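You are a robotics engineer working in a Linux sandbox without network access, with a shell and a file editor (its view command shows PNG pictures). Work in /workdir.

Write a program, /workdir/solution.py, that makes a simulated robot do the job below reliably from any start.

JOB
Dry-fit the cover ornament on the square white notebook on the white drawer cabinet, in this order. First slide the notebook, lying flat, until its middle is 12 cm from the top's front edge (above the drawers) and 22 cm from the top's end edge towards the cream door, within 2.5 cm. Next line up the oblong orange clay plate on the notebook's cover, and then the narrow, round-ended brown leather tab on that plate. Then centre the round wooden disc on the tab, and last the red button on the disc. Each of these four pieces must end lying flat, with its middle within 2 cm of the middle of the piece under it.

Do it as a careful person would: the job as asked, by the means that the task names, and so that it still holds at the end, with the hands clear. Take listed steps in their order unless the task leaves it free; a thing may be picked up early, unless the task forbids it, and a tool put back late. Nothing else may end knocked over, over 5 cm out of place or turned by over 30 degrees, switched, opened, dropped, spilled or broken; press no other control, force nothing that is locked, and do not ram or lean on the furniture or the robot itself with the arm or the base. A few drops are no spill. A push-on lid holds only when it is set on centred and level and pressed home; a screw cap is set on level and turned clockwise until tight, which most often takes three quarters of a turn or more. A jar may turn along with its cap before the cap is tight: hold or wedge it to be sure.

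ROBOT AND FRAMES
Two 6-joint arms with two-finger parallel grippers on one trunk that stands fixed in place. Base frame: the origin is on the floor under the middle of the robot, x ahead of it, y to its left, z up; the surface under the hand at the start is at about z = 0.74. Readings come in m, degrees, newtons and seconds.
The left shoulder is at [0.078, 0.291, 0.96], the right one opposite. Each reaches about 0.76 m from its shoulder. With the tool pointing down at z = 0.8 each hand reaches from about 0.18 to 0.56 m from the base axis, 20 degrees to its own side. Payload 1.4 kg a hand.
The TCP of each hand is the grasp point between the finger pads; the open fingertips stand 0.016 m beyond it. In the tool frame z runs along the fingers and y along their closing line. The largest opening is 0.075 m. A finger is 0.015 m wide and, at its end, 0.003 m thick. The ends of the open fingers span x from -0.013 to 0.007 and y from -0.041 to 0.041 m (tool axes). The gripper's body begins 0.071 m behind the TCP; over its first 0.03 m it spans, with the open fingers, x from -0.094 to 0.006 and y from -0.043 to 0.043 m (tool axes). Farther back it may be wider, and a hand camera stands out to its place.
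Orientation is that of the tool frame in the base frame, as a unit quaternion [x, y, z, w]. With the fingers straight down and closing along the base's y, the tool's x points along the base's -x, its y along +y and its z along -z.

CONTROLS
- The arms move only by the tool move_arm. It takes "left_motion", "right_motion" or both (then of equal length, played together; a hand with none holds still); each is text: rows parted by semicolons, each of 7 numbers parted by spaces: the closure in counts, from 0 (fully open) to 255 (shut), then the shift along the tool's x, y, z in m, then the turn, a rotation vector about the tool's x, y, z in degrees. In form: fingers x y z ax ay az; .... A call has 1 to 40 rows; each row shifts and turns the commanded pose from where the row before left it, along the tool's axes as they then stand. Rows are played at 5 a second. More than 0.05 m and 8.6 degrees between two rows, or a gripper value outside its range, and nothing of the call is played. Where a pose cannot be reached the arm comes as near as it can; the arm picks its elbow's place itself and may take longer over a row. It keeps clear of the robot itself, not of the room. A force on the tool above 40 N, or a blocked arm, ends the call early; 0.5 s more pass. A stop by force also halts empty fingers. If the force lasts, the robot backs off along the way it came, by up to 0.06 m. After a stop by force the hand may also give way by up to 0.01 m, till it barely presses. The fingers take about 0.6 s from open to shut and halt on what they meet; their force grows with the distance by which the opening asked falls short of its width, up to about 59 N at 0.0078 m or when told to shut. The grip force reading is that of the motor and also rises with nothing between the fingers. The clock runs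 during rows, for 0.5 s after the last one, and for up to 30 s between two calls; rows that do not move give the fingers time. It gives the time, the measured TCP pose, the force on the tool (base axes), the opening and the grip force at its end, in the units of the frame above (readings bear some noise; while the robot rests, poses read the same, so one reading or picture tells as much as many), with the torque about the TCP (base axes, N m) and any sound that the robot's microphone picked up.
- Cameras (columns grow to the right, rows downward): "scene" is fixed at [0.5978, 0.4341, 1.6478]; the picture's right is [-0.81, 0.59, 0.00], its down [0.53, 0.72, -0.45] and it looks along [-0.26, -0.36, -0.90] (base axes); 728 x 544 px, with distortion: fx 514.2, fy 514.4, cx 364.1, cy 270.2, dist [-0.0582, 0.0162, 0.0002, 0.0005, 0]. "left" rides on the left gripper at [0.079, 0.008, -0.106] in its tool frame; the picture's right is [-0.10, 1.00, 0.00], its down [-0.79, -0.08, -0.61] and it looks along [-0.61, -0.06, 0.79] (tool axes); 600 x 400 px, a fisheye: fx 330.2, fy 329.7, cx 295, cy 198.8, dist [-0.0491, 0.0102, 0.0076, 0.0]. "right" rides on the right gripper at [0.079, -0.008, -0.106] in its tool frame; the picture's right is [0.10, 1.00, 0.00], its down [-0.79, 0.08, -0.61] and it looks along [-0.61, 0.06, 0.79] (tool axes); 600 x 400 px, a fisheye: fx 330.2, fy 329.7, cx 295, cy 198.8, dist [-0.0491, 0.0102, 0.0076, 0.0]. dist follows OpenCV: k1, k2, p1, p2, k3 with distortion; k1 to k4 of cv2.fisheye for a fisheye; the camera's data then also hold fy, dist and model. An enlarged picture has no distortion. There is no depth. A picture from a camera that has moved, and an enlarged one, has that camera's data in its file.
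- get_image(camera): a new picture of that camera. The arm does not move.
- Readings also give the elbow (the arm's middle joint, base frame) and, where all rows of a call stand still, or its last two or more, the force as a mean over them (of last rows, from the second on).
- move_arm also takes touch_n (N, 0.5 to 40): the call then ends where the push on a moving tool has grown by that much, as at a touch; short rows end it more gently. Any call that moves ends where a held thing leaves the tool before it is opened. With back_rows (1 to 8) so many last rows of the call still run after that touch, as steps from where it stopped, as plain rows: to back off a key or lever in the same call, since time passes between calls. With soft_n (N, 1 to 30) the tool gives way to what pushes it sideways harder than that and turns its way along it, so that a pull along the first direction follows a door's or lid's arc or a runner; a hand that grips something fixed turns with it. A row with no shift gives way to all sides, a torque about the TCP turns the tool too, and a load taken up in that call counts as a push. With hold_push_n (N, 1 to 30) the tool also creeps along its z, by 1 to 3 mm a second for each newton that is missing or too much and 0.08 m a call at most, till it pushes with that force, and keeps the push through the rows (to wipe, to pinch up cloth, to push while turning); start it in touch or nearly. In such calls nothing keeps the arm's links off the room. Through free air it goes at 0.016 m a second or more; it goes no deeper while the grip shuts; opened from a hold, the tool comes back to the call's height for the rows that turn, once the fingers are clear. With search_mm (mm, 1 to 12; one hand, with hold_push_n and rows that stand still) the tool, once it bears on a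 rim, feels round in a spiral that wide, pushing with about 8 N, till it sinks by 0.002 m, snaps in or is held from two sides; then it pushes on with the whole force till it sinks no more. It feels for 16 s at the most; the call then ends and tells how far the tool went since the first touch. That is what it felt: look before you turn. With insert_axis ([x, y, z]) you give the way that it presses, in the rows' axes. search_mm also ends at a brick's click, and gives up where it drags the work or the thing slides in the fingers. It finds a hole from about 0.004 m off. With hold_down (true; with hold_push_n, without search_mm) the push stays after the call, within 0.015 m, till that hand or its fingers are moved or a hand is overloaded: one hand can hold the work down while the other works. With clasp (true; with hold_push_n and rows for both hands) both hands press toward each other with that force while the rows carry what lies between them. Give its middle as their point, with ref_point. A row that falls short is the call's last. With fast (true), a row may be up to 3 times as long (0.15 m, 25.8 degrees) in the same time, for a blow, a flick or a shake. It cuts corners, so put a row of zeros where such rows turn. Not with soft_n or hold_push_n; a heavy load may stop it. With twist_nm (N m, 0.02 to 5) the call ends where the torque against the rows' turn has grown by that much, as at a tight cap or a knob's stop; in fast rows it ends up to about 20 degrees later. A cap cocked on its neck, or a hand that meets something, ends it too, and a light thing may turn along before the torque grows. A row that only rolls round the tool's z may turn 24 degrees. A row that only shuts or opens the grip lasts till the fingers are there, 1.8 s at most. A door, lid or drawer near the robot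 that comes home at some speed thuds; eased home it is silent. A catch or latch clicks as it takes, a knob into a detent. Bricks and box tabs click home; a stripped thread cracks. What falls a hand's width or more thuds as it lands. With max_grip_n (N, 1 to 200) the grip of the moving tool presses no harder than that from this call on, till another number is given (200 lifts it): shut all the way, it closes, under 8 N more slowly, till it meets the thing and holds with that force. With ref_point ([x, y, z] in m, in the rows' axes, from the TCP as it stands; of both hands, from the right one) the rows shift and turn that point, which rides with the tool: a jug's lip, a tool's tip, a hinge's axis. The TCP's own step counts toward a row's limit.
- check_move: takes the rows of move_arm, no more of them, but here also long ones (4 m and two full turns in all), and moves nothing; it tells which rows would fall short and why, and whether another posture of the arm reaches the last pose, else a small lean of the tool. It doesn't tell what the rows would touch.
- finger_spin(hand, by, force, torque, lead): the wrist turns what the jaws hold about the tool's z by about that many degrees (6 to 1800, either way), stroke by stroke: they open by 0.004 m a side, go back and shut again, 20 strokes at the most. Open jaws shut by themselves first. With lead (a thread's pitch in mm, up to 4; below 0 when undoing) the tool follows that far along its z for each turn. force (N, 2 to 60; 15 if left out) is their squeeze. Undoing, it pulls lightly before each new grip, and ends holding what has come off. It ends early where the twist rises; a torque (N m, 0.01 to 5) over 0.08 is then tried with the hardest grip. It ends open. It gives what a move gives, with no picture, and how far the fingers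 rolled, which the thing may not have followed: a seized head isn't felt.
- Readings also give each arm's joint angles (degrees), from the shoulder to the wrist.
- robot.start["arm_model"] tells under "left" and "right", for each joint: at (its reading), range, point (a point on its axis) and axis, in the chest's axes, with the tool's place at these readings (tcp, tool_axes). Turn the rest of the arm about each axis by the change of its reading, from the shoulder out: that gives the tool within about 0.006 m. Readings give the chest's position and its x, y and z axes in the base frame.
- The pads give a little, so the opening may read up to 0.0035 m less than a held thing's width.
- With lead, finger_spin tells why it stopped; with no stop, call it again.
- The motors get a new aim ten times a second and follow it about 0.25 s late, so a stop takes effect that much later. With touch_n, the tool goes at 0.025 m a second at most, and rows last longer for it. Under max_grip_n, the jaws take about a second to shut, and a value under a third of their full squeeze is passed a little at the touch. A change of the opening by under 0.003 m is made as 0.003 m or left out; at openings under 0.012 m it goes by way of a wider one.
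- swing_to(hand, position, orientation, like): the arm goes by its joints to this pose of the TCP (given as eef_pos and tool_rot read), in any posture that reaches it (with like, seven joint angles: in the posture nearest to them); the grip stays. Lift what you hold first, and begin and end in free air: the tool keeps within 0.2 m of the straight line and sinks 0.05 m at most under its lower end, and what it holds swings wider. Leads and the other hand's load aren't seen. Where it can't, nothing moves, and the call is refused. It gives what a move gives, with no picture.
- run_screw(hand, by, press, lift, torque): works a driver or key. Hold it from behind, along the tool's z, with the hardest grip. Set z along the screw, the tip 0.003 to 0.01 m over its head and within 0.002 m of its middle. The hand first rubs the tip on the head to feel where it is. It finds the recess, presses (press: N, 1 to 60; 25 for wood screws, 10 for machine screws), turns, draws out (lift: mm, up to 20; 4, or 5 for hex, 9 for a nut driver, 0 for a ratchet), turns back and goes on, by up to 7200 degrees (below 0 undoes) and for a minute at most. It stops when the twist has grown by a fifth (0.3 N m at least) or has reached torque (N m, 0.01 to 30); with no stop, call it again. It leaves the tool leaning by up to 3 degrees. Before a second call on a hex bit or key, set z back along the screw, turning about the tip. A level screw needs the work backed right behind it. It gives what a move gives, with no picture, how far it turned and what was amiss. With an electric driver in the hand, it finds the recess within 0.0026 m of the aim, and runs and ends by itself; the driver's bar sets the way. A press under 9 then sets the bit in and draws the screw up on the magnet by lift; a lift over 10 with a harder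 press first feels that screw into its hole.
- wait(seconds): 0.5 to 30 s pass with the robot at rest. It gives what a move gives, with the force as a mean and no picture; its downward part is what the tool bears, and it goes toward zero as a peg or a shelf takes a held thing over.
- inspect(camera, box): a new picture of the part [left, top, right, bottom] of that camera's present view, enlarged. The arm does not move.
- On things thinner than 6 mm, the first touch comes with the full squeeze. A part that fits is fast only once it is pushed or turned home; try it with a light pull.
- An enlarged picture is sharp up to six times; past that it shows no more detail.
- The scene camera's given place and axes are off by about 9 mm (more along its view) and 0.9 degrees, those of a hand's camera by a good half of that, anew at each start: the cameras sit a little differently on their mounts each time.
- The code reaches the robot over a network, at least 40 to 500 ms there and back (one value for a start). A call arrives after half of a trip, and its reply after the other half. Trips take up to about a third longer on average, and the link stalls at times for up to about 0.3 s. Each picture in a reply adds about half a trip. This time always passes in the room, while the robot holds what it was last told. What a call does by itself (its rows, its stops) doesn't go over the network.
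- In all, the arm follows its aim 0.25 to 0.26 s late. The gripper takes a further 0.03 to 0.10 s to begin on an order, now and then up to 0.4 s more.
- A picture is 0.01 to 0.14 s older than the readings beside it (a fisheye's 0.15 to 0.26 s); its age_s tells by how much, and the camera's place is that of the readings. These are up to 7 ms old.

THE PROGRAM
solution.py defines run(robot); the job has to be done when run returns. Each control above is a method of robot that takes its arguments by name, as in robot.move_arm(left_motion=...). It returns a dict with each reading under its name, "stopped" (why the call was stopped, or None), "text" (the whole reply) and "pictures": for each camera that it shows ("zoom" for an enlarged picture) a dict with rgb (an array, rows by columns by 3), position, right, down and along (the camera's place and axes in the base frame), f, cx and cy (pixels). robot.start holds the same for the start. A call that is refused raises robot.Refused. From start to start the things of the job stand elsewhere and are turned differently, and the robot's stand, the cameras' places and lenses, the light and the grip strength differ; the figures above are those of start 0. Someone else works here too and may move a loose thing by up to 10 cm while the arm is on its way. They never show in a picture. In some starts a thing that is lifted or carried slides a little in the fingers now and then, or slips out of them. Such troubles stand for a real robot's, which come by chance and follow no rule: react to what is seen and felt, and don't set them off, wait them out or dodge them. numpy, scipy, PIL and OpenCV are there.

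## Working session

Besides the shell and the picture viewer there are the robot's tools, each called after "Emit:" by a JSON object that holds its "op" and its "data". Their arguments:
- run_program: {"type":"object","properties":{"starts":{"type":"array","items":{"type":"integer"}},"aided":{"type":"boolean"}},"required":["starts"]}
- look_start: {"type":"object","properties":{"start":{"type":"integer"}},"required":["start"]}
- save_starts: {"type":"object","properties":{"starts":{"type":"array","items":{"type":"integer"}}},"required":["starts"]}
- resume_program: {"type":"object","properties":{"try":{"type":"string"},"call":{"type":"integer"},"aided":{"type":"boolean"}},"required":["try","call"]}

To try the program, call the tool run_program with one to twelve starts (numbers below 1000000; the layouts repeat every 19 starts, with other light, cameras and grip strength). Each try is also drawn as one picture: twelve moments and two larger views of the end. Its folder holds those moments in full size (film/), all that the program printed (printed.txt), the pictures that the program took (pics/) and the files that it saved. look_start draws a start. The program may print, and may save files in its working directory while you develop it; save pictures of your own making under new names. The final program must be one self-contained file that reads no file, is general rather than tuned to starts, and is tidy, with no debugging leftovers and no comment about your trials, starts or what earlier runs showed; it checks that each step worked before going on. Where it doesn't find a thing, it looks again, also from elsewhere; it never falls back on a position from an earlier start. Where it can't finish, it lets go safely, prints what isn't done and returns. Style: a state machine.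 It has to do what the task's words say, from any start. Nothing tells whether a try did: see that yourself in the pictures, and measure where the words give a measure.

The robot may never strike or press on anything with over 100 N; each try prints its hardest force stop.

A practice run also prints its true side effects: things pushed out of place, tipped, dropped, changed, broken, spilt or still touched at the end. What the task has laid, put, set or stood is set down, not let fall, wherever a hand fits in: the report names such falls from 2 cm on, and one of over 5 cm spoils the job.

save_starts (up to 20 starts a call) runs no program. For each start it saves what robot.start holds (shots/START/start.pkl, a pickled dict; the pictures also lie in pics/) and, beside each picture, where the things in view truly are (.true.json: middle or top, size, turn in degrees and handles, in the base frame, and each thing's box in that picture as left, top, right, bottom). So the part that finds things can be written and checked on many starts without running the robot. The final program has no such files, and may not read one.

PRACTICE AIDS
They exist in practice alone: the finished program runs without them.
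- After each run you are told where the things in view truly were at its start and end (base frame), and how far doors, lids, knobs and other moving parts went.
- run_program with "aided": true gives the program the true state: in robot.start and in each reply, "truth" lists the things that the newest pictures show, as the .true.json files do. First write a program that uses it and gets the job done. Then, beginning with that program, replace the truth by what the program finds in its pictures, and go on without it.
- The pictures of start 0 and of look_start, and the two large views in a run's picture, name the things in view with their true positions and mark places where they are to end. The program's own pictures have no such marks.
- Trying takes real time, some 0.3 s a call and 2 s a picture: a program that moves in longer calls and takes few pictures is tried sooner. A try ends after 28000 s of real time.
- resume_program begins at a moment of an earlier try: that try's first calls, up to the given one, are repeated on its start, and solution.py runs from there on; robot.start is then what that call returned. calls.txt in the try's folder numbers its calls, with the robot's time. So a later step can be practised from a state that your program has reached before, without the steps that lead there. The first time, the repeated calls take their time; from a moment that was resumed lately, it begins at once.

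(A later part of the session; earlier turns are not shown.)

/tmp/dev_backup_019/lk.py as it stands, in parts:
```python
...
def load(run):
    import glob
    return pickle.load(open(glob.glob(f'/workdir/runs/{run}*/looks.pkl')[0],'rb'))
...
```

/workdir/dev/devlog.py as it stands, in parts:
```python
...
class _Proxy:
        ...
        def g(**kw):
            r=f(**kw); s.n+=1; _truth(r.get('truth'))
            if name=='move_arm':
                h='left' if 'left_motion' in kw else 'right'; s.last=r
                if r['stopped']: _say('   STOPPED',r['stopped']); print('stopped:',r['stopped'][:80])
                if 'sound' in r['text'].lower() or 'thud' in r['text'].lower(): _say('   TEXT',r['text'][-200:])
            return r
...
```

```bash
cd /workdir/dev; cat drops.py devlog.py build.sh ed.py lk.py; grep -E 'DROP|LEAN|STOPP|STATE (slide|appr|miss|give)' ../runs/025_start7/dev.txt
```

```text
# ======================= practice: let pieces go at awkward places =======================
_SC={'plate':[(0,-.085),(0,-.089),(.088,-.03)],
     'tab':[(0,-.085),(0,-.036),(0,-.028),(.095,-.03)],
     'disc':[(.088,-.02),(0,-.086),(.01,-.04),(.046,0),(0,-.021),(.02,-.03)],
     'button':[(0,.086),(0,.03),(-.03,0),(0,.041),(-.045,0),(-.02,.025),(-.03,.091)]}
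_PLAN=None
_carry=Job.carry
def _carry2(s):
    global _PLAN,_RNG
    if _PLAN is None:
        _RNG=np.random.default_rng(int(1e4*sum(np.abs(s.robot.start['left_eef_pos']))))
        _PLAN={n:[v[i] for i in _RNG.permutation(len(v))[:NDROP[n]]] for n,v in _SC.items()}
    todo=_PLAN[s.subject]
    if not todo or s.spot is not None: return _carry(s)
    d=np.array(todo.pop())+_RNG.uniform(-.002,.002,2); arm,w=s.arm,s.world
    h=max(w.upper_face("notebook")+.018,s.origin[2]+HOVER,s.target()[2]+.006)
    arm.rise(h); tip,axes=s.place_pose(HOVER)
    axes=rot(_RNG.uniform(-.2,.2)*UP)@axes
    p=np.append(w['notebook'][:2]+turn(wrap(w['notebook'][3],np.pi/2))@d,max(h+.003,s.target()[2]+(.02 if np.linalg.norm(d)<.065 else 0)))
    arm.rise(p[2]); arm.go(p,axes); arm.settle(p,axes)
    arm.set_gap(arm.gap+.012); arm.set_gap(0.0)
    _say('DROP',s.subject,d*1000); print('drop',s.subject,(d*1000).round())
    s.tries[s.subject]=1; s.tries['inspect']=0
    return s.lost_hold()
Job.carry=_carry2
NDROP=dict(plate=1,tab=1,disc=3,button=4)


# ======================= development wrapper =======================
import pickle as _pk, time as _tm, traceback as _tb
np.set_printoptions(precision=1, suppress=True, linewidth=220)
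_NM={'notebook':'notebook','slab':'plate','tab':'tab','blank':'disc','button':'button'}
_LOG=[]; _TXT=[]; _T={}
def _say(*a): _TXT.append(' '.join(str(x) for x in a))
def _truth(tr):
    for t in tr or []:
        n=t['name'].split()[-1]
        if n in _NM and 'centre' in t: _T[_NM[n]]=np.array([*t['centre'][:2],t['foot_top_z'][0],np.radians(t['yaw']),t.get('tilt',0)])
        if t['name']=='side cabinet top': _T['corner']=np.array([t['top'][0]-.2175,t['top'][1]+.38,.74,0,0])
class _Proxy:
    def __init__(s,r): s._r=r; s.start=r.start; s.Refused=r.Refused; s.n=0; s.job=None; _truth(r.start.get('truth'))
    def __getattr__(s,name):
        f=getattr(s._r,name)
        def g(**kw):
            r=f(**kw); s.n+=1; _truth(r.get('truth'))
            if name=='move_arm':
                h='left' if 'left_motion' in kw else 'right'; s.last=r
                if r['stopped']: _say('   STOPPED',r['stopped']); print('stopped:',r['stopped'][:80])
                if 'sound' in r['text'].lower() or 'thud' in r['text'].lower(): _say('   TEXT',r['text'][-200:])
            return r
        return g
_send=Arm.send
def _send2(s,*a,**k):
    r=_send(s,*a,**k)
    import sys
    fr=sys._getframe(1); nm=[]
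    while fr and len(nm)<3 and fr.f_code.co_name not in('run','_st'): nm.append(fr.f_code.co_name); fr=fr.f_back
    _say('     mv',s.robot.n,s.side[0],'<'.join(nm),'tip',s.tip*1000,'lag',(s.position-s.aim[0])*1000,np.degrees(rotvec(s.rotation@s.aim[1].T)),'gap %.1f'%(s.gap*1000),'F',s.robot.last[s.side+'_contact_force'])
    return r
Arm.send=_send2
_fuse=World.fuse
def _fuse2(s,view,sg):
    s._sg=sg; s._before=dict(s.known); return _fuse(s,view,sg)
World.fuse=_fuse2
_obs=World.observe
def _obs2(s,view,wanted=()):
    job=s._job
    e=dict(pic={k:(cv2.imencode('.png',v)[1] if k=='rgb' else v) for k,v in view.picture.items()},camera=view.camera,centre=view.centre.copy(),pivot=view.pivot.copy(),mean=s.mean.copy(),cov=s.cov.copy(),known=dict(s.known),wanted=list(wanted),truth=dict(_T),
           held=(job.subject,job.carried_pose()) if job.hold is not None else None,n=job.robot.n,state=job._state)
    t0=_tm.time(); r=_obs(s,view,wanted)
    e.update(seen={n:(f.pose,f.marks.pixels) for n,f in s._sg.items() if n in r},after=s.mean.copy(),known_after=dict(s.known)); _LOG.append(e)
    def d(n):
        x='%s%d%s'%(n[:3],len(s._sg[n].marks.index),'*' if s.known.get(n)==1 else '')
        v=(s[n]-_T[n][:4]) if n in _T else s[n]
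        p=np.radians(SHAPES[n].symmetry_deg)
        return x+'[%.0f,%.0f%s]'%(v[0]*1000,v[1]*1000,',%.0fd'%np.degrees(wrap(v[3],p)) if p else '')
    o=s[view.camera]
    _say('  LOOK',len(_LOG)-1,'call',job.robot.n,view.camera,'%.1fs'%(_tm.time()-t0),' '.join(d(n) for n in SHAPES if n in r),'| drop',[n for n in s._sg if n not in r],'missed',[n for n in wanted if n not in r],'off',o[:3]*1000,np.degrees(o[3:]),
         'hold %s %.0f'%(job.hold[0]*1000,np.degrees(job.hold[1])) if job.hold is not None else '')
    return r
World.observe=_obs2
_fl=World.find_leaning
def _fl2(s,views):
    b=dict(s.known); _fl(s,views)
    for n in set(s.known)-set(b): _say('  LEANING',n,s.leaning[n],(s[n][:2]-s['notebook'][:2])*1000,s[n][:3]*1000,'%.0fd'%np.degrees(s[n][3]),'true',_T[n][:3]*1000 if n in _T else '','%.0fd tilt %.0f'%(np.degrees(_T[n][3]),_T[n][4]) if n in _T else '')
World.find_leaning=_fl2
def run(robot):
    for c in SIDES:
        if c not in robot.start.setdefault('pictures',{}): robot.start['pictures'][c]=robot.get_image(camera=c)['pictures'][c]
    p=_Proxy(robot); job=Job(p); job.world._job=job; seq=[]
    def wrapstate(name):
        f=getattr(job,name)
        def _st():
            job._state=name; pl=job.plan
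            _say('STATE',name,job.subject,'spot',None if job.spot is None else job.spot*1000,'' if not pl else '%s tilt %.0f yaw %.0f->%.0f gap %.0f off %s'%(pl.arm.side,*np.degrees([pl.tilt,pl.yaw,pl.end_yaw]),pl.gap*1000,pl.offset*1000),('true %s tilt %.0f'%((_T[job.subject][:3]-[*_T['notebook'][:2],.74])*1000,_T[job.subject][4]) if job.subject in _T and 'notebook' in _T and name in('slide','approach','give_up') else ''))
            if name not in('choose','check','carry','inspect','grasp'): seq.append(name[:3]+(':'+job.subject[:3] if name in('slide','approach') else ''))
            return f()
        setattr(job,name,_st)
    for st in State:
        if st is not State.END: wrapstate(st.name.lower())
    try: job.run()
    except Exception: print(_tb.format_exc()); _say(_tb.format_exc())
    finally:
        print(' '.join(seq),'| calls',p.n,'looks',len(_LOG))
        for a in job.arms.values(): _say('mounts',a.side,[len(r) for r in a.finger_rays.values()],None if a.mount is None else a.mount*1000)
        _say('final',{n:(job.world[n][:2]*1000) for n in SHAPES},'truth',{n:v[:2]*1000 for n,v in _T.items()})
        open('dev.txt','w').write('\n'.join(_TXT)); _pk.dump(_LOG,open('looks.pkl','wb'))
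#!/bin/bash
cd /workdir/dev
cat p1_base.py p2_vision.py p3_arm.py p4_job.py > /workdir/dev/final.py
if [ "$1" = dev ]; then cat final.py devlog.py > /workdir/solution.py; elif [ "$1" = drops ]; then cat final.py devlog.py drops.py > /workdir/solution.py; else cp final.py /workdir/solution.py; fi
python3 -m py_compile /workdir/solution.py && wc -l final.py && awk 'length>100{print "long line " FNR}' final.py
def edit(path, *pairs):
    s=open(path).read()
    for a,b in zip(pairs[::2],pairs[1::2]):
        assert s.count(a)==1,(s.count(a),a)
        s=s.replace(a,b)
    open(path,'w').write(s)
def between(path,a,b,new):
    s=open(path).read()
    assert s.count(a)==1,(s.count(a),a)
    i=s.index(a); j=s.index(b,i+len(a)) if b else len(s)
    open(path,'w').write(s[:i]+new+s[j:])
import pickle,sys,time
exec(open('/workdir/dev/p1_base.py').read()+open('/workdir/dev/p2_vision.py').read())
sys.path.insert(0,'/workdir/dev')
from sheet import sheet
np.set_printoptions(precision=1,suppress=True,linewidth=200)
def load(run):
    import glob
    return pickle.load(open(glob.glob(f'/workdir/runs/{run}*/looks.pkl')[0],'rb'))
def mk(e):
    pic=dict(e['pic']); pic['rgb']=cv2.imdecode(pic['rgb'],1)
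    v=View(pic,e['camera'],e['pivot']); v.centre=e['centre'].copy()
    w=World(); w.mean=e['mean'].copy(); w.cov=e['cov'].copy(); w.known=dict(e['known'])
    return v,w
def draw(e,v,seen,off=None,scale=1,crop=None):
    out=cv2.resize(v.picture['rgb'],None,fx=scale,fy=scale,interpolation=cv2.INTER_CUBIC)
    col={'notebook':(0,200,0),'plate':(0,255,255),'tab':(0,0,255),'disc':(0,255,0),'button':(255,255,0),'corner':(0,0,255)}
    for n,px in seen.items():
        for u in px: cv2.circle(out,(int(((u[0]+.5)*scale-.5)*16),int(((u[1]+.5)*scale-.5)*16)),20,col[n],-1,cv2.LINE_AA,4)
    if crop is not None:
        c=np.clip(np.array(crop)*scale,[200,150],np.array(out.shape[1::-1])-[200,150]).astype(int); out=out[c[1]-150:c[1]+150,c[0]-200:c[0]+200]
    return out
if __name__=='__main__':
    ims=[];lb=[]
    opts=[a for a in sys.argv[1:] if '=' in a]; O=dict(a.split('=') for a in opts)
    for a in sys.argv[1:]:
        if '=' in a: continue
        run,idx=a.split(':'); L=load(run)
        for i in map(int,idx.split(',')):
            e=L[i]; v,w=mk(e); crop=None
            if 'crop' in O:
                p=e['after'][w.slot[O['crop']]]; crop=v.project(p[:3],e['after'][w.slot[v.camera]])
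            ims.append(draw(e,v,{} if 'raw' in O else {n:s[1] for n,s in e['seen'].items()},scale=float(O.get('z',1)),crop=crop)); lb.append(f"{run} {i} {e['state']}")
    sheet(ims,lb,cols=int(O.get('cols',3 if 'crop' not in O else 4)),scale=float(O.get('s',.85 if 'crop' not in O else 1)))
STATE slide notebook spot [414.8   6.6] left tilt 5 yaw -30->-30 gap 40 off [ 0. -0.] true [0. 0. 0.] tilt 0
STATE slide notebook spot [414.3   6.9] left tilt 0 yaw -40->-40 gap 40 off [ 0. -0.] true [0. 0. 0.] tilt 0
STATE approach plate spot None right tilt 5 yaw -1->-5 gap 63 off [0. 0.] true [ -41. -127.    0.] tilt 0
DROP plate [ 88.4 -28.3]
  LEANING plate Lean(support='notebook', downhill=array([ 1. , -0.1])) [ 92.3 -43.9] [505.6 -36.5 740. ] -139d true [513. -35. 740.] 176d tilt 21
STATE slide plate spot [565.4 -41.3] right tilt 15 yaw 20->20 gap 12 off [-55.4   4.5] true [ 99. -45.   0.] tilt 21
  LEANING plate Lean(support='notebook', downhill=array([ 1. , -0.1])) [102.7 -37.9] [519.1 -31.6 740. ] 175d true [530. -35. 740.] 177d tilt 0
STATE slide plate spot [578.9 -35.7] right tilt 20 yaw 20->20 gap 12 off [-50.1   3.5] true [113. -45.   0.] tilt 0
  LEANING plate Lean(support='notebook', downhill=array([ 1. , -0.1])) [103.  -37.4] [523.4 -30.9 740. ] 177d true [533. -35. 740.] 177d tilt 0
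STATE slide plate spot [583.3 -34.4] right tilt 20 yaw 20->20 gap 12 off [-49.9   2.9] true [113. -45.   0.] tilt 0
  LEANING plate Lean(support='notebook', downhill=array([ 1., -0.])) [103.4 -36.8] [527.4 -30.  740. ] 175d true [535. -35. 740.] 177d tilt 0
STATE slide plate spot [587.3 -32.9] right tilt 20 yaw 20->20 gap 12 off [-50.7   2.5] true [113. -45.   0.] tilt 0
  LEANING plate Lean(support='notebook', downhill=array([ 1., -0.])) [103.5 -36.6] [531.1 -29.4 740. ] 180d true [538. -34. 740.] 178d tilt 0
STATE slide plate spot [591.  -31.9] right tilt 20 yaw 30->30 gap 12 off [-50.2   2.1] true [113. -44.   0.] tilt 0
  LEANING plate Lean(support='notebook', downhill=array([ 1., -0.])) [104.1 -36.8] [535.1 -29.1 740. ] 180d true [541. -34. 740.] 178d tilt 0
STATE slide plate spot [595.1 -31.1] right tilt 25 yaw 20->20 gap 12 off [-50.5   1.7] true [114. -44.   0.] tilt 0
  LEANING plate Lean(support='notebook', downhill=array([ 1., -0.])) [102.6 -34.7] [536.7 -26.6 740. ] 176d true [544. -34. 740.] 178d tilt 0
STATE slide plate spot [596.7 -28. ] right tilt 25 yaw 20->20 gap 12 off [-51.    1.2] true [114. -44.   0.] tilt 0
  LEANING plate Lean(support='notebook', downhill=array([ 1., -0.])) [103.3 -34.3] [540.3 -25.5 740. ] 178d true [547. -34. 740.] 179d tilt 0
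STATE slide plate spot [600.3 -26.3] right tilt 25 yaw 20->20 gap 12 off [-50.4   0.7] true [114. -45.   0.] tilt 0
STATE give_up plate spot None right tilt 30 yaw -1->-1 gap 63 off [0. 0.] true [114. -45.   0.] tilt 0
```

```bash
cd /workdir/dev; awk '/^DROP/{p=1} p' ../runs/025_start7/dev.txt | cut -c1-230 | head -120
```

```text
DROP plate [ 88.4 -28.3]
     mv 101 r nudge<rise<lost_hold tip [493.5 -31.5 801.3] lag [-0.4 -2.3 -9. ] [-0.5  1.1  0. ] gap 0.0 F [-0.1, -0.5, -1.5]
STATE check plate spot None right tilt 5 yaw -1->-5 gap 63 off [0. 0.] 
     mv 102 r set_gap<overlook<check tip [493.7 -31.4 802.5] lag [-0.2 -2.2 -7.8] [-0.3  1.  -0.1] gap 74.4 F [5.9, 4.4, -0.3]
     mv 103 r go<travel<overlook tip [458.1 -26.  829.5] lag [-0.1 -2.9 -8.1] [-0.5  0.9 -0. ] gap 74.4 F [-1.6, -1.7, -1.7]
  LOOK 11 call 105 right 1.4s not53[-1,-2,-1d] tab38[-3,-1,-1d] dis60[-4,-3] | drop [] missed ['plate'] off [ 1.1 -7.  -2.7] [-0.1  0.3  1.6] 
     mv 106 r go<travel<overlook tip [463.5  -8.6 850.2] lag [ 1.  -1.4 -6.6] [-0.2  0.5  0.2] gap 74.4 F [6.6, 3.0, 0.6]
  LOOK 12 call 108 right 1.1s not50[-1,-3,-1d] tab54[-3,-0,-1d] dis59[-4,-2] | drop [] missed ['plate'] off [ 1.  -7.4 -2.8] [-0.1  0.4  1.5] 
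  LEANING plate Lean(support='notebook', downhill=array([ 1. , -0.1])) [ 92.3 -43.9] [505.6 -36.5 740. ] -139d true [513. -35. 740.] 176d tilt 21
STATE choose plate spot None right tilt 5 yaw -1->-5 gap 63 off [0. 0.] 
STATE inspect plate spot [565.4 -41.3] right tilt 15 yaw 20->20 gap 12 off [-55.4   4.5] 
     mv 109 r go<travel<overlook tip [455.4 -54.6 828.5] lag [ 0.   0.2 -6.4] [-0.5  0.7 -0.4] gap 74.4 F [2.6, 2.1, -1.8]
  LOOK 13 call 111 right 0.7s not60[-1,-3,-1d] dis51[-4,-2] but36[1,-1] cor31[5,-1,-1d] | drop [] missed ['plate'] off [ 0.7 -4.6 -3.4] [-0.5  0.1  2. ] 
     mv 112 r go<travel<overlook tip [450.2 -30.8 857.2] lag [ 2.6 -0.4  2.9] [ 0.5 -0.4  0.1] gap 74.4 F [1.4, 0.3, 0.6]
  LOOK 14 call 114 right 0.8s not47[-1,-3,-1d] tab23[-3,-0,-1d] dis60[-5,-2] | drop [] missed ['plate'] off [ 1.4 -7.6 -2.9] [-0.4  0.4  1.7] 
STATE choose plate spot [565.4 -41.3] right tilt 15 yaw 20->20 gap 12 off [-55.4   4.5] 
STATE slide plate spot [565.4 -41.3] right tilt 15 yaw 20->20 gap 12 off [-55.4   4.5] true [ 99. -45.   0.] tilt 21
     mv 115 r set_gap<slide tip [449.6 -34.6 855.3] lag [ 1.5 -1.   0.6] [-0.  -0.1 -0.1] gap 11.8 F [0.3, -0.7, -0.4]
     mv 116 r go<slide tip [452.5 -33.5 800. ] lag [ 2.2 -1.4  4.2] [-0.3 -0.2 -0.5] gap 11.8 F [-3.3, -3.2, 0.2]
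     mv 117 r nudge<settle<slide tip [452.1 -31.  787.8] lag [ 3.8 -0.5  4.6] [ 0.2 -0.6 -0.6] gap 11.8 F [1.2, 0.7, 1.2]
     mv 118 r nudge<settle<slide tip [451.3 -31.  785.6] lag [4.7 0.3 6.5] [ 0.4 -0.6 -0.6] gap 11.8 F [0.5, -0.3, 1.8]
     mv 119 r nudge<lower<slide tip [450.5 -31.5 777.8] lag [4.5 0.4 6.7] [ 0.4 -0.6 -0.6] gap 11.8 F [-0.6, -0.8, 1.5]
     mv 120 r nudge<lower<slide tip [450.4 -31.6 769.4] lag [4.4 0.3 6.3] [ 0.4 -0.6 -0.6] gap 11.8 F [-0.5, 0.2, 1.3]
     mv 121 r nudge<lower<slide tip [450.2 -31.3 761.6] lag [4.2 0.6 6.5] [ 0.4 -0.6 -0.6] gap 11.8 F [0.1, 0.4, 1.6]
     mv 122 r nudge<lower<slide tip [450.1 -31.6 759.4] lag [4.1 0.3 9.4] [ 0.4 -0.6 -0.6] gap 11.8 F [-0.5, -1.0, 3.4]
     mv 123 r nudge<lower<slide tip [450.  -31.4 759.2] lag [ 4.   0.5 13.4] [ 0.4 -0.6 -0.6] gap 11.8 F [0.8, 0.8, 5.4]
     mv 124 r nudge<lower<slide tip [450.1 -31.5 758.9] lag [ 4.1  0.4 17.3] [ 0.4 -0.6 -0.6] gap 11.8 F [-2.5, -1.1, 7.1]
     mv 125 r nudge<lower<slide tip [449.8 -31.4 758.6] lag [ 3.8  0.5 21. ] [ 0.4 -0.6 -0.6] gap 11.8 F [-1.7, -1.4, 7.8]
     mv 126 r nudge<lower<slide tip [449.9 -31.5 758.4] lag [ 3.9  0.4 24.7] [ 0.4 -0.6 -0.6] gap 11.8 F [-2.7, -1.3, 9.6]
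     mv 127 r press<drag<slide tip [460.7 -34.4 759.2] lag [-8.9  2.8  8.3] [0.3 1.7 0.7] gap 11.8 F [-5.9, -2.4, 2.3]
     mv 128 r press<drag<slide tip [487.9 -33.  759.5] lag [-3.9  2.6  5. ] [0.3 0.7 0. ] gap 11.8 F [-6.1, -3.5, 0.7]
     mv 129 r press<drag<slide tip [508.  -38.6 754.2] lag [-0.8  1.4  2.7] [0.6 0.2 0.2] gap 11.8 F [-6.2, -4.1, 0.4]
     mv 130 r press<drag<slide tip [508.2 -38.  754.9] lag [0.2 0.6 0.6] [ 0.   0.  -0.1] gap 11.8 F [-1.4, -1.1, 0.1]
     mv 131 r nudge<rise<slide tip [506.  -39.6 801.9] lag [ -1.8  -0.8 -11.7] [-0.6  1.  -0.2] gap 11.8 F [1.4, 2.0, -2.3]
STATE check plate spot [565.4 -41.3] right tilt 15 yaw 20->20 gap 12 off [-55.4   4.5] 
     mv 132 r set_gap<overlook<check tip [505.5 -40.2 802.8] lag [ -2.2  -1.4 -10.8] [-0.7  1.2 -0.2] gap 74.4 F [0.6, 0.1, -2.3]
     mv 133 r go<travel<overlook tip [513.6 -59.7 824.8] lag [ -1.5  -0.2 -10.1] [-0.6  0.7 -0.2] gap 74.4 F [0.3, 0.1, -1.9]
  LOOK 15 call 135 right 1.1s not45[-1,-3,-1d] pla52[7,-6,-1d] | drop [] missed [] off [-0.6 -5.9 -2.3] [-0.8 -0.   1.6] 
STATE choose plate spot [565.4 -41.3] right tilt 15 yaw 20->20 gap 12 off [-55.4   4.5] 
STATE inspect plate spot None right tilt 25 yaw -4->-4 gap 63 off [0. 0.] 
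     mv 136 r go<travel<overlook tip [468.8 -37.6 822.7] lag [ 0.2 -1.5 -6.8] [-0.3  0.9  0.2] gap 74.4 F [4.6, 1.7, -0.5]
  LOOK 16 call 138 right 0.7s not51[-1,-3,-1d] dis60[-2,-2] | drop [] missed ['plate'] off [ 2.3 -8.3 -3.2] [-0.9  0.8  2.2] 
     mv 139 r go<travel<overlook tip [472.6  -2.8 851.1] lag [ 1.7 -0.3  3.5] [ 0.4 -0.2  0.4] gap 74.4 F [-5.0, -5.0, -1.1]
  LOOK 17 call 141 right 0.9s not41[-1,-4,-1d] tab42[-1,-0,-1d] dis59[-3,-2] | drop [] missed ['plate'] off [ 1. -9. -3.] [-0.8  0.6  1.9] 
  LEANING plate Lean(support='notebook', downhill=array([ 1. , -0.1])) [102.7 -37.9] [519.1 -31.6 740. ] 175d true [530. -35. 740.] 177d tilt 0
STATE choose plate spot None right tilt 25 yaw -4->-4 gap 63 off [0. 0.] 
STATE slide plate spot [578.9 -35.7] right tilt 20 yaw 20->20 gap 12 off [-50.1   3.5] true [113. -45.   0.] tilt 0
     mv 142 r set_gap<slide tip [471.3  -3.5 848.1] lag [ 1.7 -0.2  0.4] [ 0.2 -0.  -0.2] gap 11.5 F [1.8, 1.5, 0.5]
     mv 143 r go<slide tip [467.6 -28.3 791.1] lag [-1.2 -0.  -4.8] [-0.5  0.6 -0.5] gap 11.5 F [-1.5, 0.0, -1.0]
     mv 144 r nudge<settle<slide tip [470.8 -27.3 788.6] lag [ 0.6  0.8 -0.8] [-0.4  0.3 -0.5] gap 11.5 F [2.1, 2.4, 1.2]
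     mv 145 r nudge<settle<slide tip [469.1 -28.2 784.2] lag [ 0.5  0.7 -0.5] [-0.4  0.2 -0.5] gap 11.5 F [0.3, 1.5, 1.4]
     mv 146 r nudge<lower<slide tip [471.1 -26.8 781.3] lag [2.3 2.  4.5] [-0.1 -0.5 -0.3] gap 11.5 F [-2.6, -2.1, 1.4]
     mv 147 r nudge<lower<slide tip [470.2 -27.5 776.1] lag [2.7 2.  7.3] [ 0.  -0.7 -0.4] gap 11.5 F [-0.6, 0.2, 2.1]
     mv 148 r nudge<lower<slide tip [470.  -27.3 766.9] lag [3.2 2.5 6.1] [ 0.  -0.6 -0.4] gap 11.5 F [0.7, -0.1, 2.4]
     mv 149 r nudge<lower<slide tip [469.4 -27.7 760.4] lag [3.2 2.6 6.7] [ 0.  -0.7 -0.4] gap 11.5 F [-0.1, 0.5, 1.4]
     mv 150 r nudge<lower<slide tip [469.6 -27.6 759.7] lag [ 3.4  2.7 10.5] [ 0.  -0.7 -0.4] gap 11.5 F [0.2, 0.4, 3.1]
     mv 151 r nudge<lower<slide tip [469.7 -27.6 759.4] lag [ 3.5  2.7 14.5] [ 0.1 -0.5 -0.3] gap 11.5 F [-0.8, 0.7, 6.2]
     mv 152 r nudge<lower<slide tip [469.7 -27.5 759.2] lag [ 3.5  2.8 18.4] [ 0.1 -0.5 -0.3] gap 11.5 F [-2.2, -0.2, 7.4]
     mv 153 r nudge<lower<slide tip [469.9 -27.3 758.8] lag [ 3.7  3.  22. ] [ 0.1 -0.5 -0.3] gap 11.5 F [-1.5, -0.8, 8.3]
     mv 154 r nudge<lower<slide tip [470.  -27.3 758.6] lag [ 4.4  3.5 25.7] [ 0.1 -0.5 -0.3] gap 11.5 F [-0.9, 0.0, 9.9]
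     mv 155 r press<drag<slide tip [482.4 -29.3 759.3] lag [-5.4  4.5  9.1] [0.7 0.5 0.5] gap 11.8 F [-5.7, -3.4, 2.8]
     mv 156 r press<drag<slide tip [505.6 -29.5 760. ] lag [-3.9  3.6  6. ] [0.6 0.7 0.2] gap 11.5 F [-6.2, -3.7, 1.6]
     mv 157 r press<drag<slide tip [527.4 -32.6 756.1] lag [0.7 3.1 4.1] [ 0.3 -0.4 -0.2] gap 11.5 F [-5.5, -2.4, -0.6]
     mv 158 r press<drag<slide tip [528.2 -33.1 749.8] lag [0.5 2.  3.7] [ 0.2 -0.6 -0.2] gap 11.5 F [-5.4, -3.6, 1.3]
     mv 159 r press<drag<slide tip [529.5 -31.8 749.5] lag [ 1.3  1.4 -0.3] [-0.3 -0.  -0.3] gap 11.5 F [1.5, 1.7, 0.2]
     mv 160 r nudge<rise<slide tip [525.8 -34.7 801.9] lag [ -2.1  -1.3 -12. ] [-0.9  1.  -0.4] gap 11.5 F [-0.4, 0.0, -1.7]
STATE check plate spot [578.9 -35.7] right tilt 20 yaw 20->20 gap 12 off [-50.1   3.5] 
     mv 161 r set_gap<overlook<check tip [527.1 -33.9 805. ] lag [-0.9 -0.6 -8.9] [-0.7  0.8 -0.2] gap 74.7 F [2.9, 0.8, -0.7]
     mv 162 r go<travel<overlook tip [522.2 -54.7 824.9] lag [ 0.5  1.8 -7.6] [-0.7  0.3 -0.3] gap 74.7 F [5.5, 3.1, -0.9]
  LOOK 18 call 164 right 0.7s not43[-0,-3,-1d] pla53[9,-6,-1d] | drop [] missed [] off [-0.7 -5.8 -1.2] [-1.3 -0.3  1.4] 
STATE choose plate spot [578.9 -35.7] right tilt 20 yaw 20->20 gap 12 off [-50.1   3.5] 
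STATE inspect plate spot None right tilt 25 yaw -4->-4 gap 63 off [0. 0.] 
     mv 165 r go<travel<overlook tip [472.1 -38.  822.7] lag [-1.6 -1.6 -6.8] [-0.5  1.1 -0. ] gap 74.7 F [-1.1, -1.3, -1.5]
  LOOK 19 call 167 right 0.8s not51[0,-3,-0d] dis60[-0,-1] | drop [] missed ['plate'] off [ 3.6 -8.  -3. ] [-0.8  0.6  2.5] 
     mv 168 r go<travel<overlook tip [476.9  -2.6 850.3] lag [ 0.9 -0.2  2.7] [ 0.4  0.1 -0. ] gap 74.7 F [-5.9, -6.3, -0.8]
  LOOK 20 call 170 right 0.8s not43[0,-4,-0d] tab42[1,0,-1d] dis59[-1,-1] | drop [] missed ['plate'] off [ 1.5 -8.9 -2.6] [-0.7  0.4  2.3] 
  LEANING plate Lean(support='notebook', downhill=array([ 1. , -0.1])) [103.  -37.4] [523.4 -30.9 740. ] 177d true [533. -35. 740.] 177d tilt 0
STATE choose plate spot None right tilt 25 yaw -4->-4 gap 63 off [0. 0.] 
STATE slide plate spot [583.3 -34.4] right tilt 20 yaw 20->20 gap 12 off [-49.9   2.9] true [113. -45.   0.] tilt 0
     mv 171 r set_gap<slide tip [474.7  -3.7 847.4] lag [ 0.7 -0.3 -0.6] [-0.   0.1 -0.1] gap 11.8 F [-3.5, -2.7, -0.8]
     mv 172 r go<slide tip [473.  -27.9 792.5] lag [-0.4  0.2 -3.5] [-0.4  0.5 -0.5] gap 11.8 F [0.7, 1.1, 0.0]
     mv 173 r nudge<settle<slide tip [474.4 -26.9 788.1] lag [ 0.4  1.2 -0.5] [-0.4  0.2 -0.3] gap 11.8 F [2.5, 1.9, 0.2]
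     mv 174 r nudge<settle<slide tip [474.1 -27.8 785.1] lag [0.8 1.3 0.8] [-0.4 -0.1 -0.2] gap 11.8 F [1.5, 1.5, 0.1]
     mv 175 r nudge<lower<slide tip [475.2 -27.4 781.1] lag [1.8 1.6 4.7] [-0.  -0.5 -0.3] gap 11.8 F [0.6, 1.1, 0.7]
     mv 176 r nudge<lower<slide tip [475.1 -26.9 775.3] lag [2.8 2.3 6.9] [ 0.1 -0.6 -0.1] gap 11.8 F [0.0, 1.3, 1.0]
     mv 177 r nudge<lower<slide tip [473.7 -28.3 767.6] lag [2.3 1.5 7.2] [ 0.1 -0.6 -0.1] gap 11.8 F [0.7, -0.2, 0.9]
     mv 178 r nudge<lower<slide tip [473.9 -27.8 760.3] lag [2.5 2.  7.3] [ 0.1 -0.6 -0.1] gap 11.8 F [-0.9, -0.2, 2.0]
     mv 179 r nudge<lower<slide tip [473.9 -27.7 760. ] lag [ 2.5  2.1 11.5] [ 0.1 -0.6 -0.1] gap 11.8 F [0.5, 0.4, 4.3]
     mv 180 r nudge<lower<slide tip [474.1 -27.6 759.7] lag [ 2.7  2.2 15.6] [ 0.1 -0.6 -0.1] gap 11.8 F [-0.3, 0.3, 6.7]
     mv 181 r nudge<lower<slide tip [474.1 -27.5 759.5] lag [ 2.7  2.3 19.6] [ 0.1 -0.6 -0.1] gap 11.8 F [-1.2, -0.1, 7.1]
     mv 182 r nudge<lower<slide tip [474.1 -27.4 759.2] lag [ 2.7  2.4 23.5] [ 0.1 -0.6 -0.1] gap 11.8 F [-2.3, -0.6, 8.4]
     mv 183 r press<drag<slide tip [492.6 -29.7 761.4] lag [ 0.3  3.8 10.6] [ 0.9 -0.3  0. ] gap 11.8 F [-0.3, -0.7, 1.4]
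     mv 184 r press<drag<slide tip [510.8 -31.3 757.3] lag [-4.1  2.2  3.2] [ 0.3  0.9 -0.2] gap 11.8 F [-9.8, -5.9, 1.1]
     mv 185 r press<drag<slide tip [537.6 -29.4 754.9] lag [-0.4  3.6  3.3] [ 0.5 -0.1  0.1] gap 11.8 F [-7.4, -3.0, 0.5]
     mv 186 r press<drag<slide tip [538.7 -27.8 758.9] lag [0.9 1.6 3.9] [ 0.1 -0.6 -0.1] gap 11.8 F [-7.0, -4.0, 0.4]
     mv 187 r nudge<rise<slide tip [535.2 -30.7 802.6] lag [ -2.2  -1.1 -11.4] [-0.7  0.8 -0.1] gap 11.8 F [7.0, 4.7, -0.7]
STATE check plate spot [583.3 -34.4] right tilt 20 yaw 20->20 gap 12 off [-49.9   2.9] 
     mv 188 r set_gap<overlook<check tip [535.3 -30.9 802.5] lag [ -2.1  -1.3 -11.5] [-0.7  0.8 -0.2] gap 75.1 F [5.0, 2.7, -1.4]
     mv 189 r go<travel<overlook tip [525.5 -54.4 824. ] lag [-0.6  1.  -8.6] [-0.5  0.4 -0.4] gap 75.1 F [5.4, 3.7, 0.1]
  LOOK 21 call 191 right 0.8s not42[1,-3,-0d] pla52[11,-5,-0d] | drop [] missed [] off [ 0.6 -5.8 -0.9] [-1.4 -0.3  1.5] 
STATE choose plate spot [583.3 -34.4] right tilt 20 yaw 20->20 gap 12 off [-49.9   2.9] 
STATE inspect plate spot None right tilt 25 yaw -3->-3 gap 63 off [0. 0.] 
     mv 192 r go<travel<overlook tip [477.1 -37.6 822. ] lag [-0.8 -1.2 -7.4] [-0.5  1.   0.3] gap 75.1 F [1.2, 0.7, -1.4]
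  LOOK 22 call 194 right 0.9s not51[2,-3,0d] dis60[2,-1] | drop [] missed ['plate'] off [ 4.6 -7.7 -3.2] [-0.8  0.6  2.7] 
     mv 195 r go<travel<overlook tip [480.9  -2.5 850. ] lag [ 1.1 -0.1  2.4] [ 0.5  0.  -0.1] gap 75.1 F [-5.1, -5.9, -1.1]
  LOOK 23 call 197 right 0.9s not43[2,-3,0d] tab40[3,1,-1d] dis60[1,-1] | drop [] missed ['plate'] off [ 2.7 -8.4 -2.6] [-0.6  0.4  2.4] 
  LEANING plate Lean(support='notebook', downhill=array([ 1., -0.])) [103.4 -36.8] [527.4 -30.  740. ] 175d true [535. -35. 740.] 177d tilt 0
STATE choose plate spot None right tilt 25 yaw -3->-3 gap 63 off [0. 0.] 
STATE slide plate spot [587.3 -32.9] right tilt 20 yaw 20->20 gap 12 off [-50.7   2.5] true [113. -45.   0.] tilt 0
     mv 198 r set_gap<slide tip [478.5  -3.7 846.6] lag [ 0.6 -0.5 -1.6] [ 0.   0.2 -0.1] gap 11.8 F [-1.7, -2.0, 0.0]
     mv 199 r go<slide tip [475.5 -28.2 791.2] lag [-1.1 -0.5 -4.8] [-0.5  0.4 -0.4] gap 11.8 F [0.6, 1.3, -0.7]
     mv 200 r nudge<settle<slide tip [478.1 -25.8 790.9] lag [0.4 1.2 1.4] [-0.3  0.2 -0.3] gap 11.8 F [-0.3, 0.6, 0.5]
     mv 201 r nudge<settle<slide tip [477.2 -27.6 785.1] lag [0.7 1.  1.9] [-0.1  0.  -0.4] gap 11.8 F [1.0, 1.1, 1.0]
     mv 202 r nudge<lower<slide tip [478.  -27.  781.9] lag [1.4 1.5 6.6] [ 0.1 -0.3 -0.5] gap 11.8 F [-0.8, 0.2, 1.2]
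     mv 203 r nudge<lower<slide tip [477.3 -27.5 773.7] lag [1.5 1.3 6.4] [ 0.1 -0.3 -0.5] gap 11.8 F [-1.2, -0.4, 1.8]
     mv 204 r nudge<lower<slide tip [477.9 -26.7 765.9] lag [2.1 2.1 6.6] [ 0.1 -0.4 -0.5] gap 11.8 F [0.2, 0.6, 1.7]
     mv 205 r nudge<lower<slide tip [478.4 -26.8 760.2] lag [3.3 2.5 7.6] [ 0.2 -0.5 -0.4] gap 11.8 F [-0.4, 0.4, 2.0]
     mv 206 r nudge<lower<slide tip [478.5 -26.8 759.8] lag [ 4.4  2.9 11.6] [ 0.2 -0.5 -0.4] gap 11.8 F [3.4, 2.4, 5.0]
     mv 207 r nudge<lower<slide tip [478.3 -26.5 759.8] lag [ 5.2  3.6 15.9] [ 0.4 -0.7 -0.4] gap 11.8 F [2.0, 1.5, 7.3]
     mv 208 r nudge<lower<slide tip [478.5 -26.6 759.6] lag [ 6.3  4.1 20. ] [ 0.4 -0.9 -0.4] gap 11.8 F [2.4, 2.1, 7.9]
```

```bash
cd /workdir/dev; grep -E 'DROP|LEAN|STOPP|STATE (slide|appr|miss|give|surv)' ../runs/025_start8/dev.txt | cut -c1-220; cat ../runs/025_start8/printed.txt | tail -5
```

```text
STATE survey None spot None  
STATE slide notebook spot [443.9  94. ] left tilt 10 yaw -30->-30 gap 40 off [ 0. -0.] true [0. 0. 0.] tilt 0
STATE slide notebook spot [414.6   9.8] left tilt 0 yaw -30->-30 gap 40 off [ 0. -0.] true [0. 0. 0.] tilt 0
STATE approach plate spot None right tilt 0 yaw 0->-3 gap 63 off [-0.  0.] true [ -12. -159.    0.] tilt 0
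DROP plate [ -1.9 -87.7]
STATE slide plate spot [ 403.4 -122.9] right tilt 0 yaw 30->30 gap 12 off [0. 0.] true [  -4. -109.    0.] tilt 0
STATE approach plate spot None right tilt 0 yaw -8->-3 gap 63 off [0. 0.] true [ -13. -133.    0.] tilt 0
STATE approach tab spot None right tilt 0 yaw 0->-3 gap 46 off [-0.  0.] true [  33. -217.    0.] tilt 0
   STOPPED stopped in row 10 (right hand): the held thing left the tool; the commanded pose is now the measured one
DROP tab [ -1.5 -34.5]
STATE approach tab spot None right tilt 0 yaw -3->-3 gap 46 off [0. 0.] true [  13. -145.    0.] tilt 0
   STOPPED stopped in row 3 (right hand): the held thing left the tool; the commanded pose is now the measured one
STATE approach disc spot None right tilt 25 yaw 30->42 gap 65 off [-0.  0.] true [141. -48.   0.] tilt 0
DROP disc [  1.8 -19.6]
  LEANING disc Lean(support='plate', downhill=array([-0.1, -1. ])) [  1.3 -48.4] [415.7 -41.4 759.7] -175d true [415. -29. 760.] 177d tilt 12
STATE slide disc spot [405.4 -62.4] right tilt 0 yaw 0->0 gap 13 off [0. 0.] true [  0. -37.  20.] tilt 12
   STOPPED stopped in row 5 (right hand): the force on the tool passed its limit at 40 N (the readings are from after the stop); the commanded pose is now the measured one
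STATE approach tab spot None left tilt 0 yaw 11->-3 gap 46 off [-0.  0.] true [-23.   1.  28.] tilt 0
STATE missed tab spot None left tilt 0 yaw 11->-3 gap 46 off [-0.  0.] 
STATE approach tab spot None left tilt 0 yaw 14->-3 gap 46 off [-0.  0.] true [-23.   6.  28.] tilt 0
STATE give_up plate spot [367.7   9.6]  true [-21.  -2.  20.] tilt 0
stopped: stopped in row 3 (right hand): the held thing left the tool; the commanded pose 
drop disc [  2. -20.]
stopped: stopped in row 5 (right hand): the force on the tool passed its limit at 40 N (t
Not done: plate, disc, button not in place.
sur sli:not sli:not app:pla sli:pla app:pla pla app:tab app:tab pla app:dis sli:dis app:tab mis app:tab pla giv | calls 403 looks 47
```

```bash
cd /workdir; ls shots | head -30; python3 - <<'E'
import json,glob,numpy as np
for s in range(19):
    f=glob.glob(f'shots/{s}/pics/*scene*.true.json')
    if not f: continue
    T=json.load(open(f[0]))
    T=T if isinstance(T,list) else T.get('things',T)
    d={t['name']:t for t in T}
    top=np.array(d['side cabinet top']['top'][:2]); g=top+[-.099,.16]
    out=[]
    for n in ['notebook','polymer clay slab','stiff leather tab','wooden magnet blank','coat button']:
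        if n in d: out.append('%s(%4.0f,%4.0f)'%(n.split()[-1][:4],*((np.array(d[n]['centre'][:2])-g)*1000)))
    print(s,g.round(3),' '.join(out))
E
```

```text
0
1
10
11
12
13
14
15
16
17
18
2
3
4
5
6
7
8
9
0 [0.413 0.06 ] note(  99,  82) slab(  17,-187) tab(  33,-251) blan( 176,-188) butt( -90, 176)
1 [0.413 0.01 ] note( 117,  80) slab(  98,-199) tab( -15,-249) blan( 132, -73) butt( -94, 144)
2 [0.413 0.01 ] note( 117,  80) slab(  64,-222) tab( -15,-231) blan( 165,-253) butt( -73, 179)
3 [0.413 0.06 ] note( 117,  80) slab(  63,-241) tab( -32,-244) blan( 133,-113) butt( -76, 175)
4 [0.413 0.06 ] note( 117,  80) slab(  62,-234) tab(  68,-177) blan( 123,-116) butt( -63, 124)
5 [0.413 0.06 ] note( 117,  80) slab(  21,-148) tab( -61,-246) blan( 171,-209) butt(  39, 204)
6 [0.463 0.01 ] note( 117,  80) slab( -15,-121) tab(  35,-228) blan( 134,-190) butt( -86, 132)
7 [0.413 0.01 ] note(  71,  61) slab( -40,-127) tab( -52,-258) blan(  63,-224) butt( -70, 161)
8 [0.413 0.01 ] note( 117,  80) slab( -10,-161) tab(  35,-219) blan( 143, -50) butt(  -7, 202)
9 [0.413 0.06 ] note( 117,  80) slab(  -7,-115) tab( -59,-243) blan(  26,-234) butt( -73, 163)
10 [0.413 0.06 ] note( 117,  80) slab(  85,-245) tab( -88,-261) blan(  -8,-159) butt( -19, 150)
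11 [0.413 0.01 ] note( 130,  40) slab(  23,-167) tab(  -3,-222) blan( 127,-221) butt( -10, 152)
12 [0.463 0.01 ] note( 117,  80) slab( -54,-135) tab( -67,-221) blan( 169,-108) butt( -16, 162)
13 [0.413 0.01 ] note( 117,  80) slab( -37,-155) tab( 101,-240) blan( 132,-102) butt( -64, 154)
14 [0.413 0.01 ] note( 117,  80) slab(  33,-192) tab( -21,-239) blan( 182,-133) butt( -21, 152)
15 [ 0.413 -0.04 ] note( 117,  80) slab( -67,-141) tab( -35,-250) blan( 126,-253) butt( -41, 192)
16 [0.413 0.06 ] note( 117,  80) slab( -70,-118) tab(   1,-249) blan(  69,-176) butt( -98, 150)
17 [ 0.413 -0.04 ] note( 117,  80) slab(  52,-149) tab(   2,-232) blan( 160,-123) butt( -47, 151)
18 [ 0.463 -0.04 ] note(  63,  91) slab( -50,-182) tab( -71,-255) blan(  62,-176) butt( -63, 154)
```

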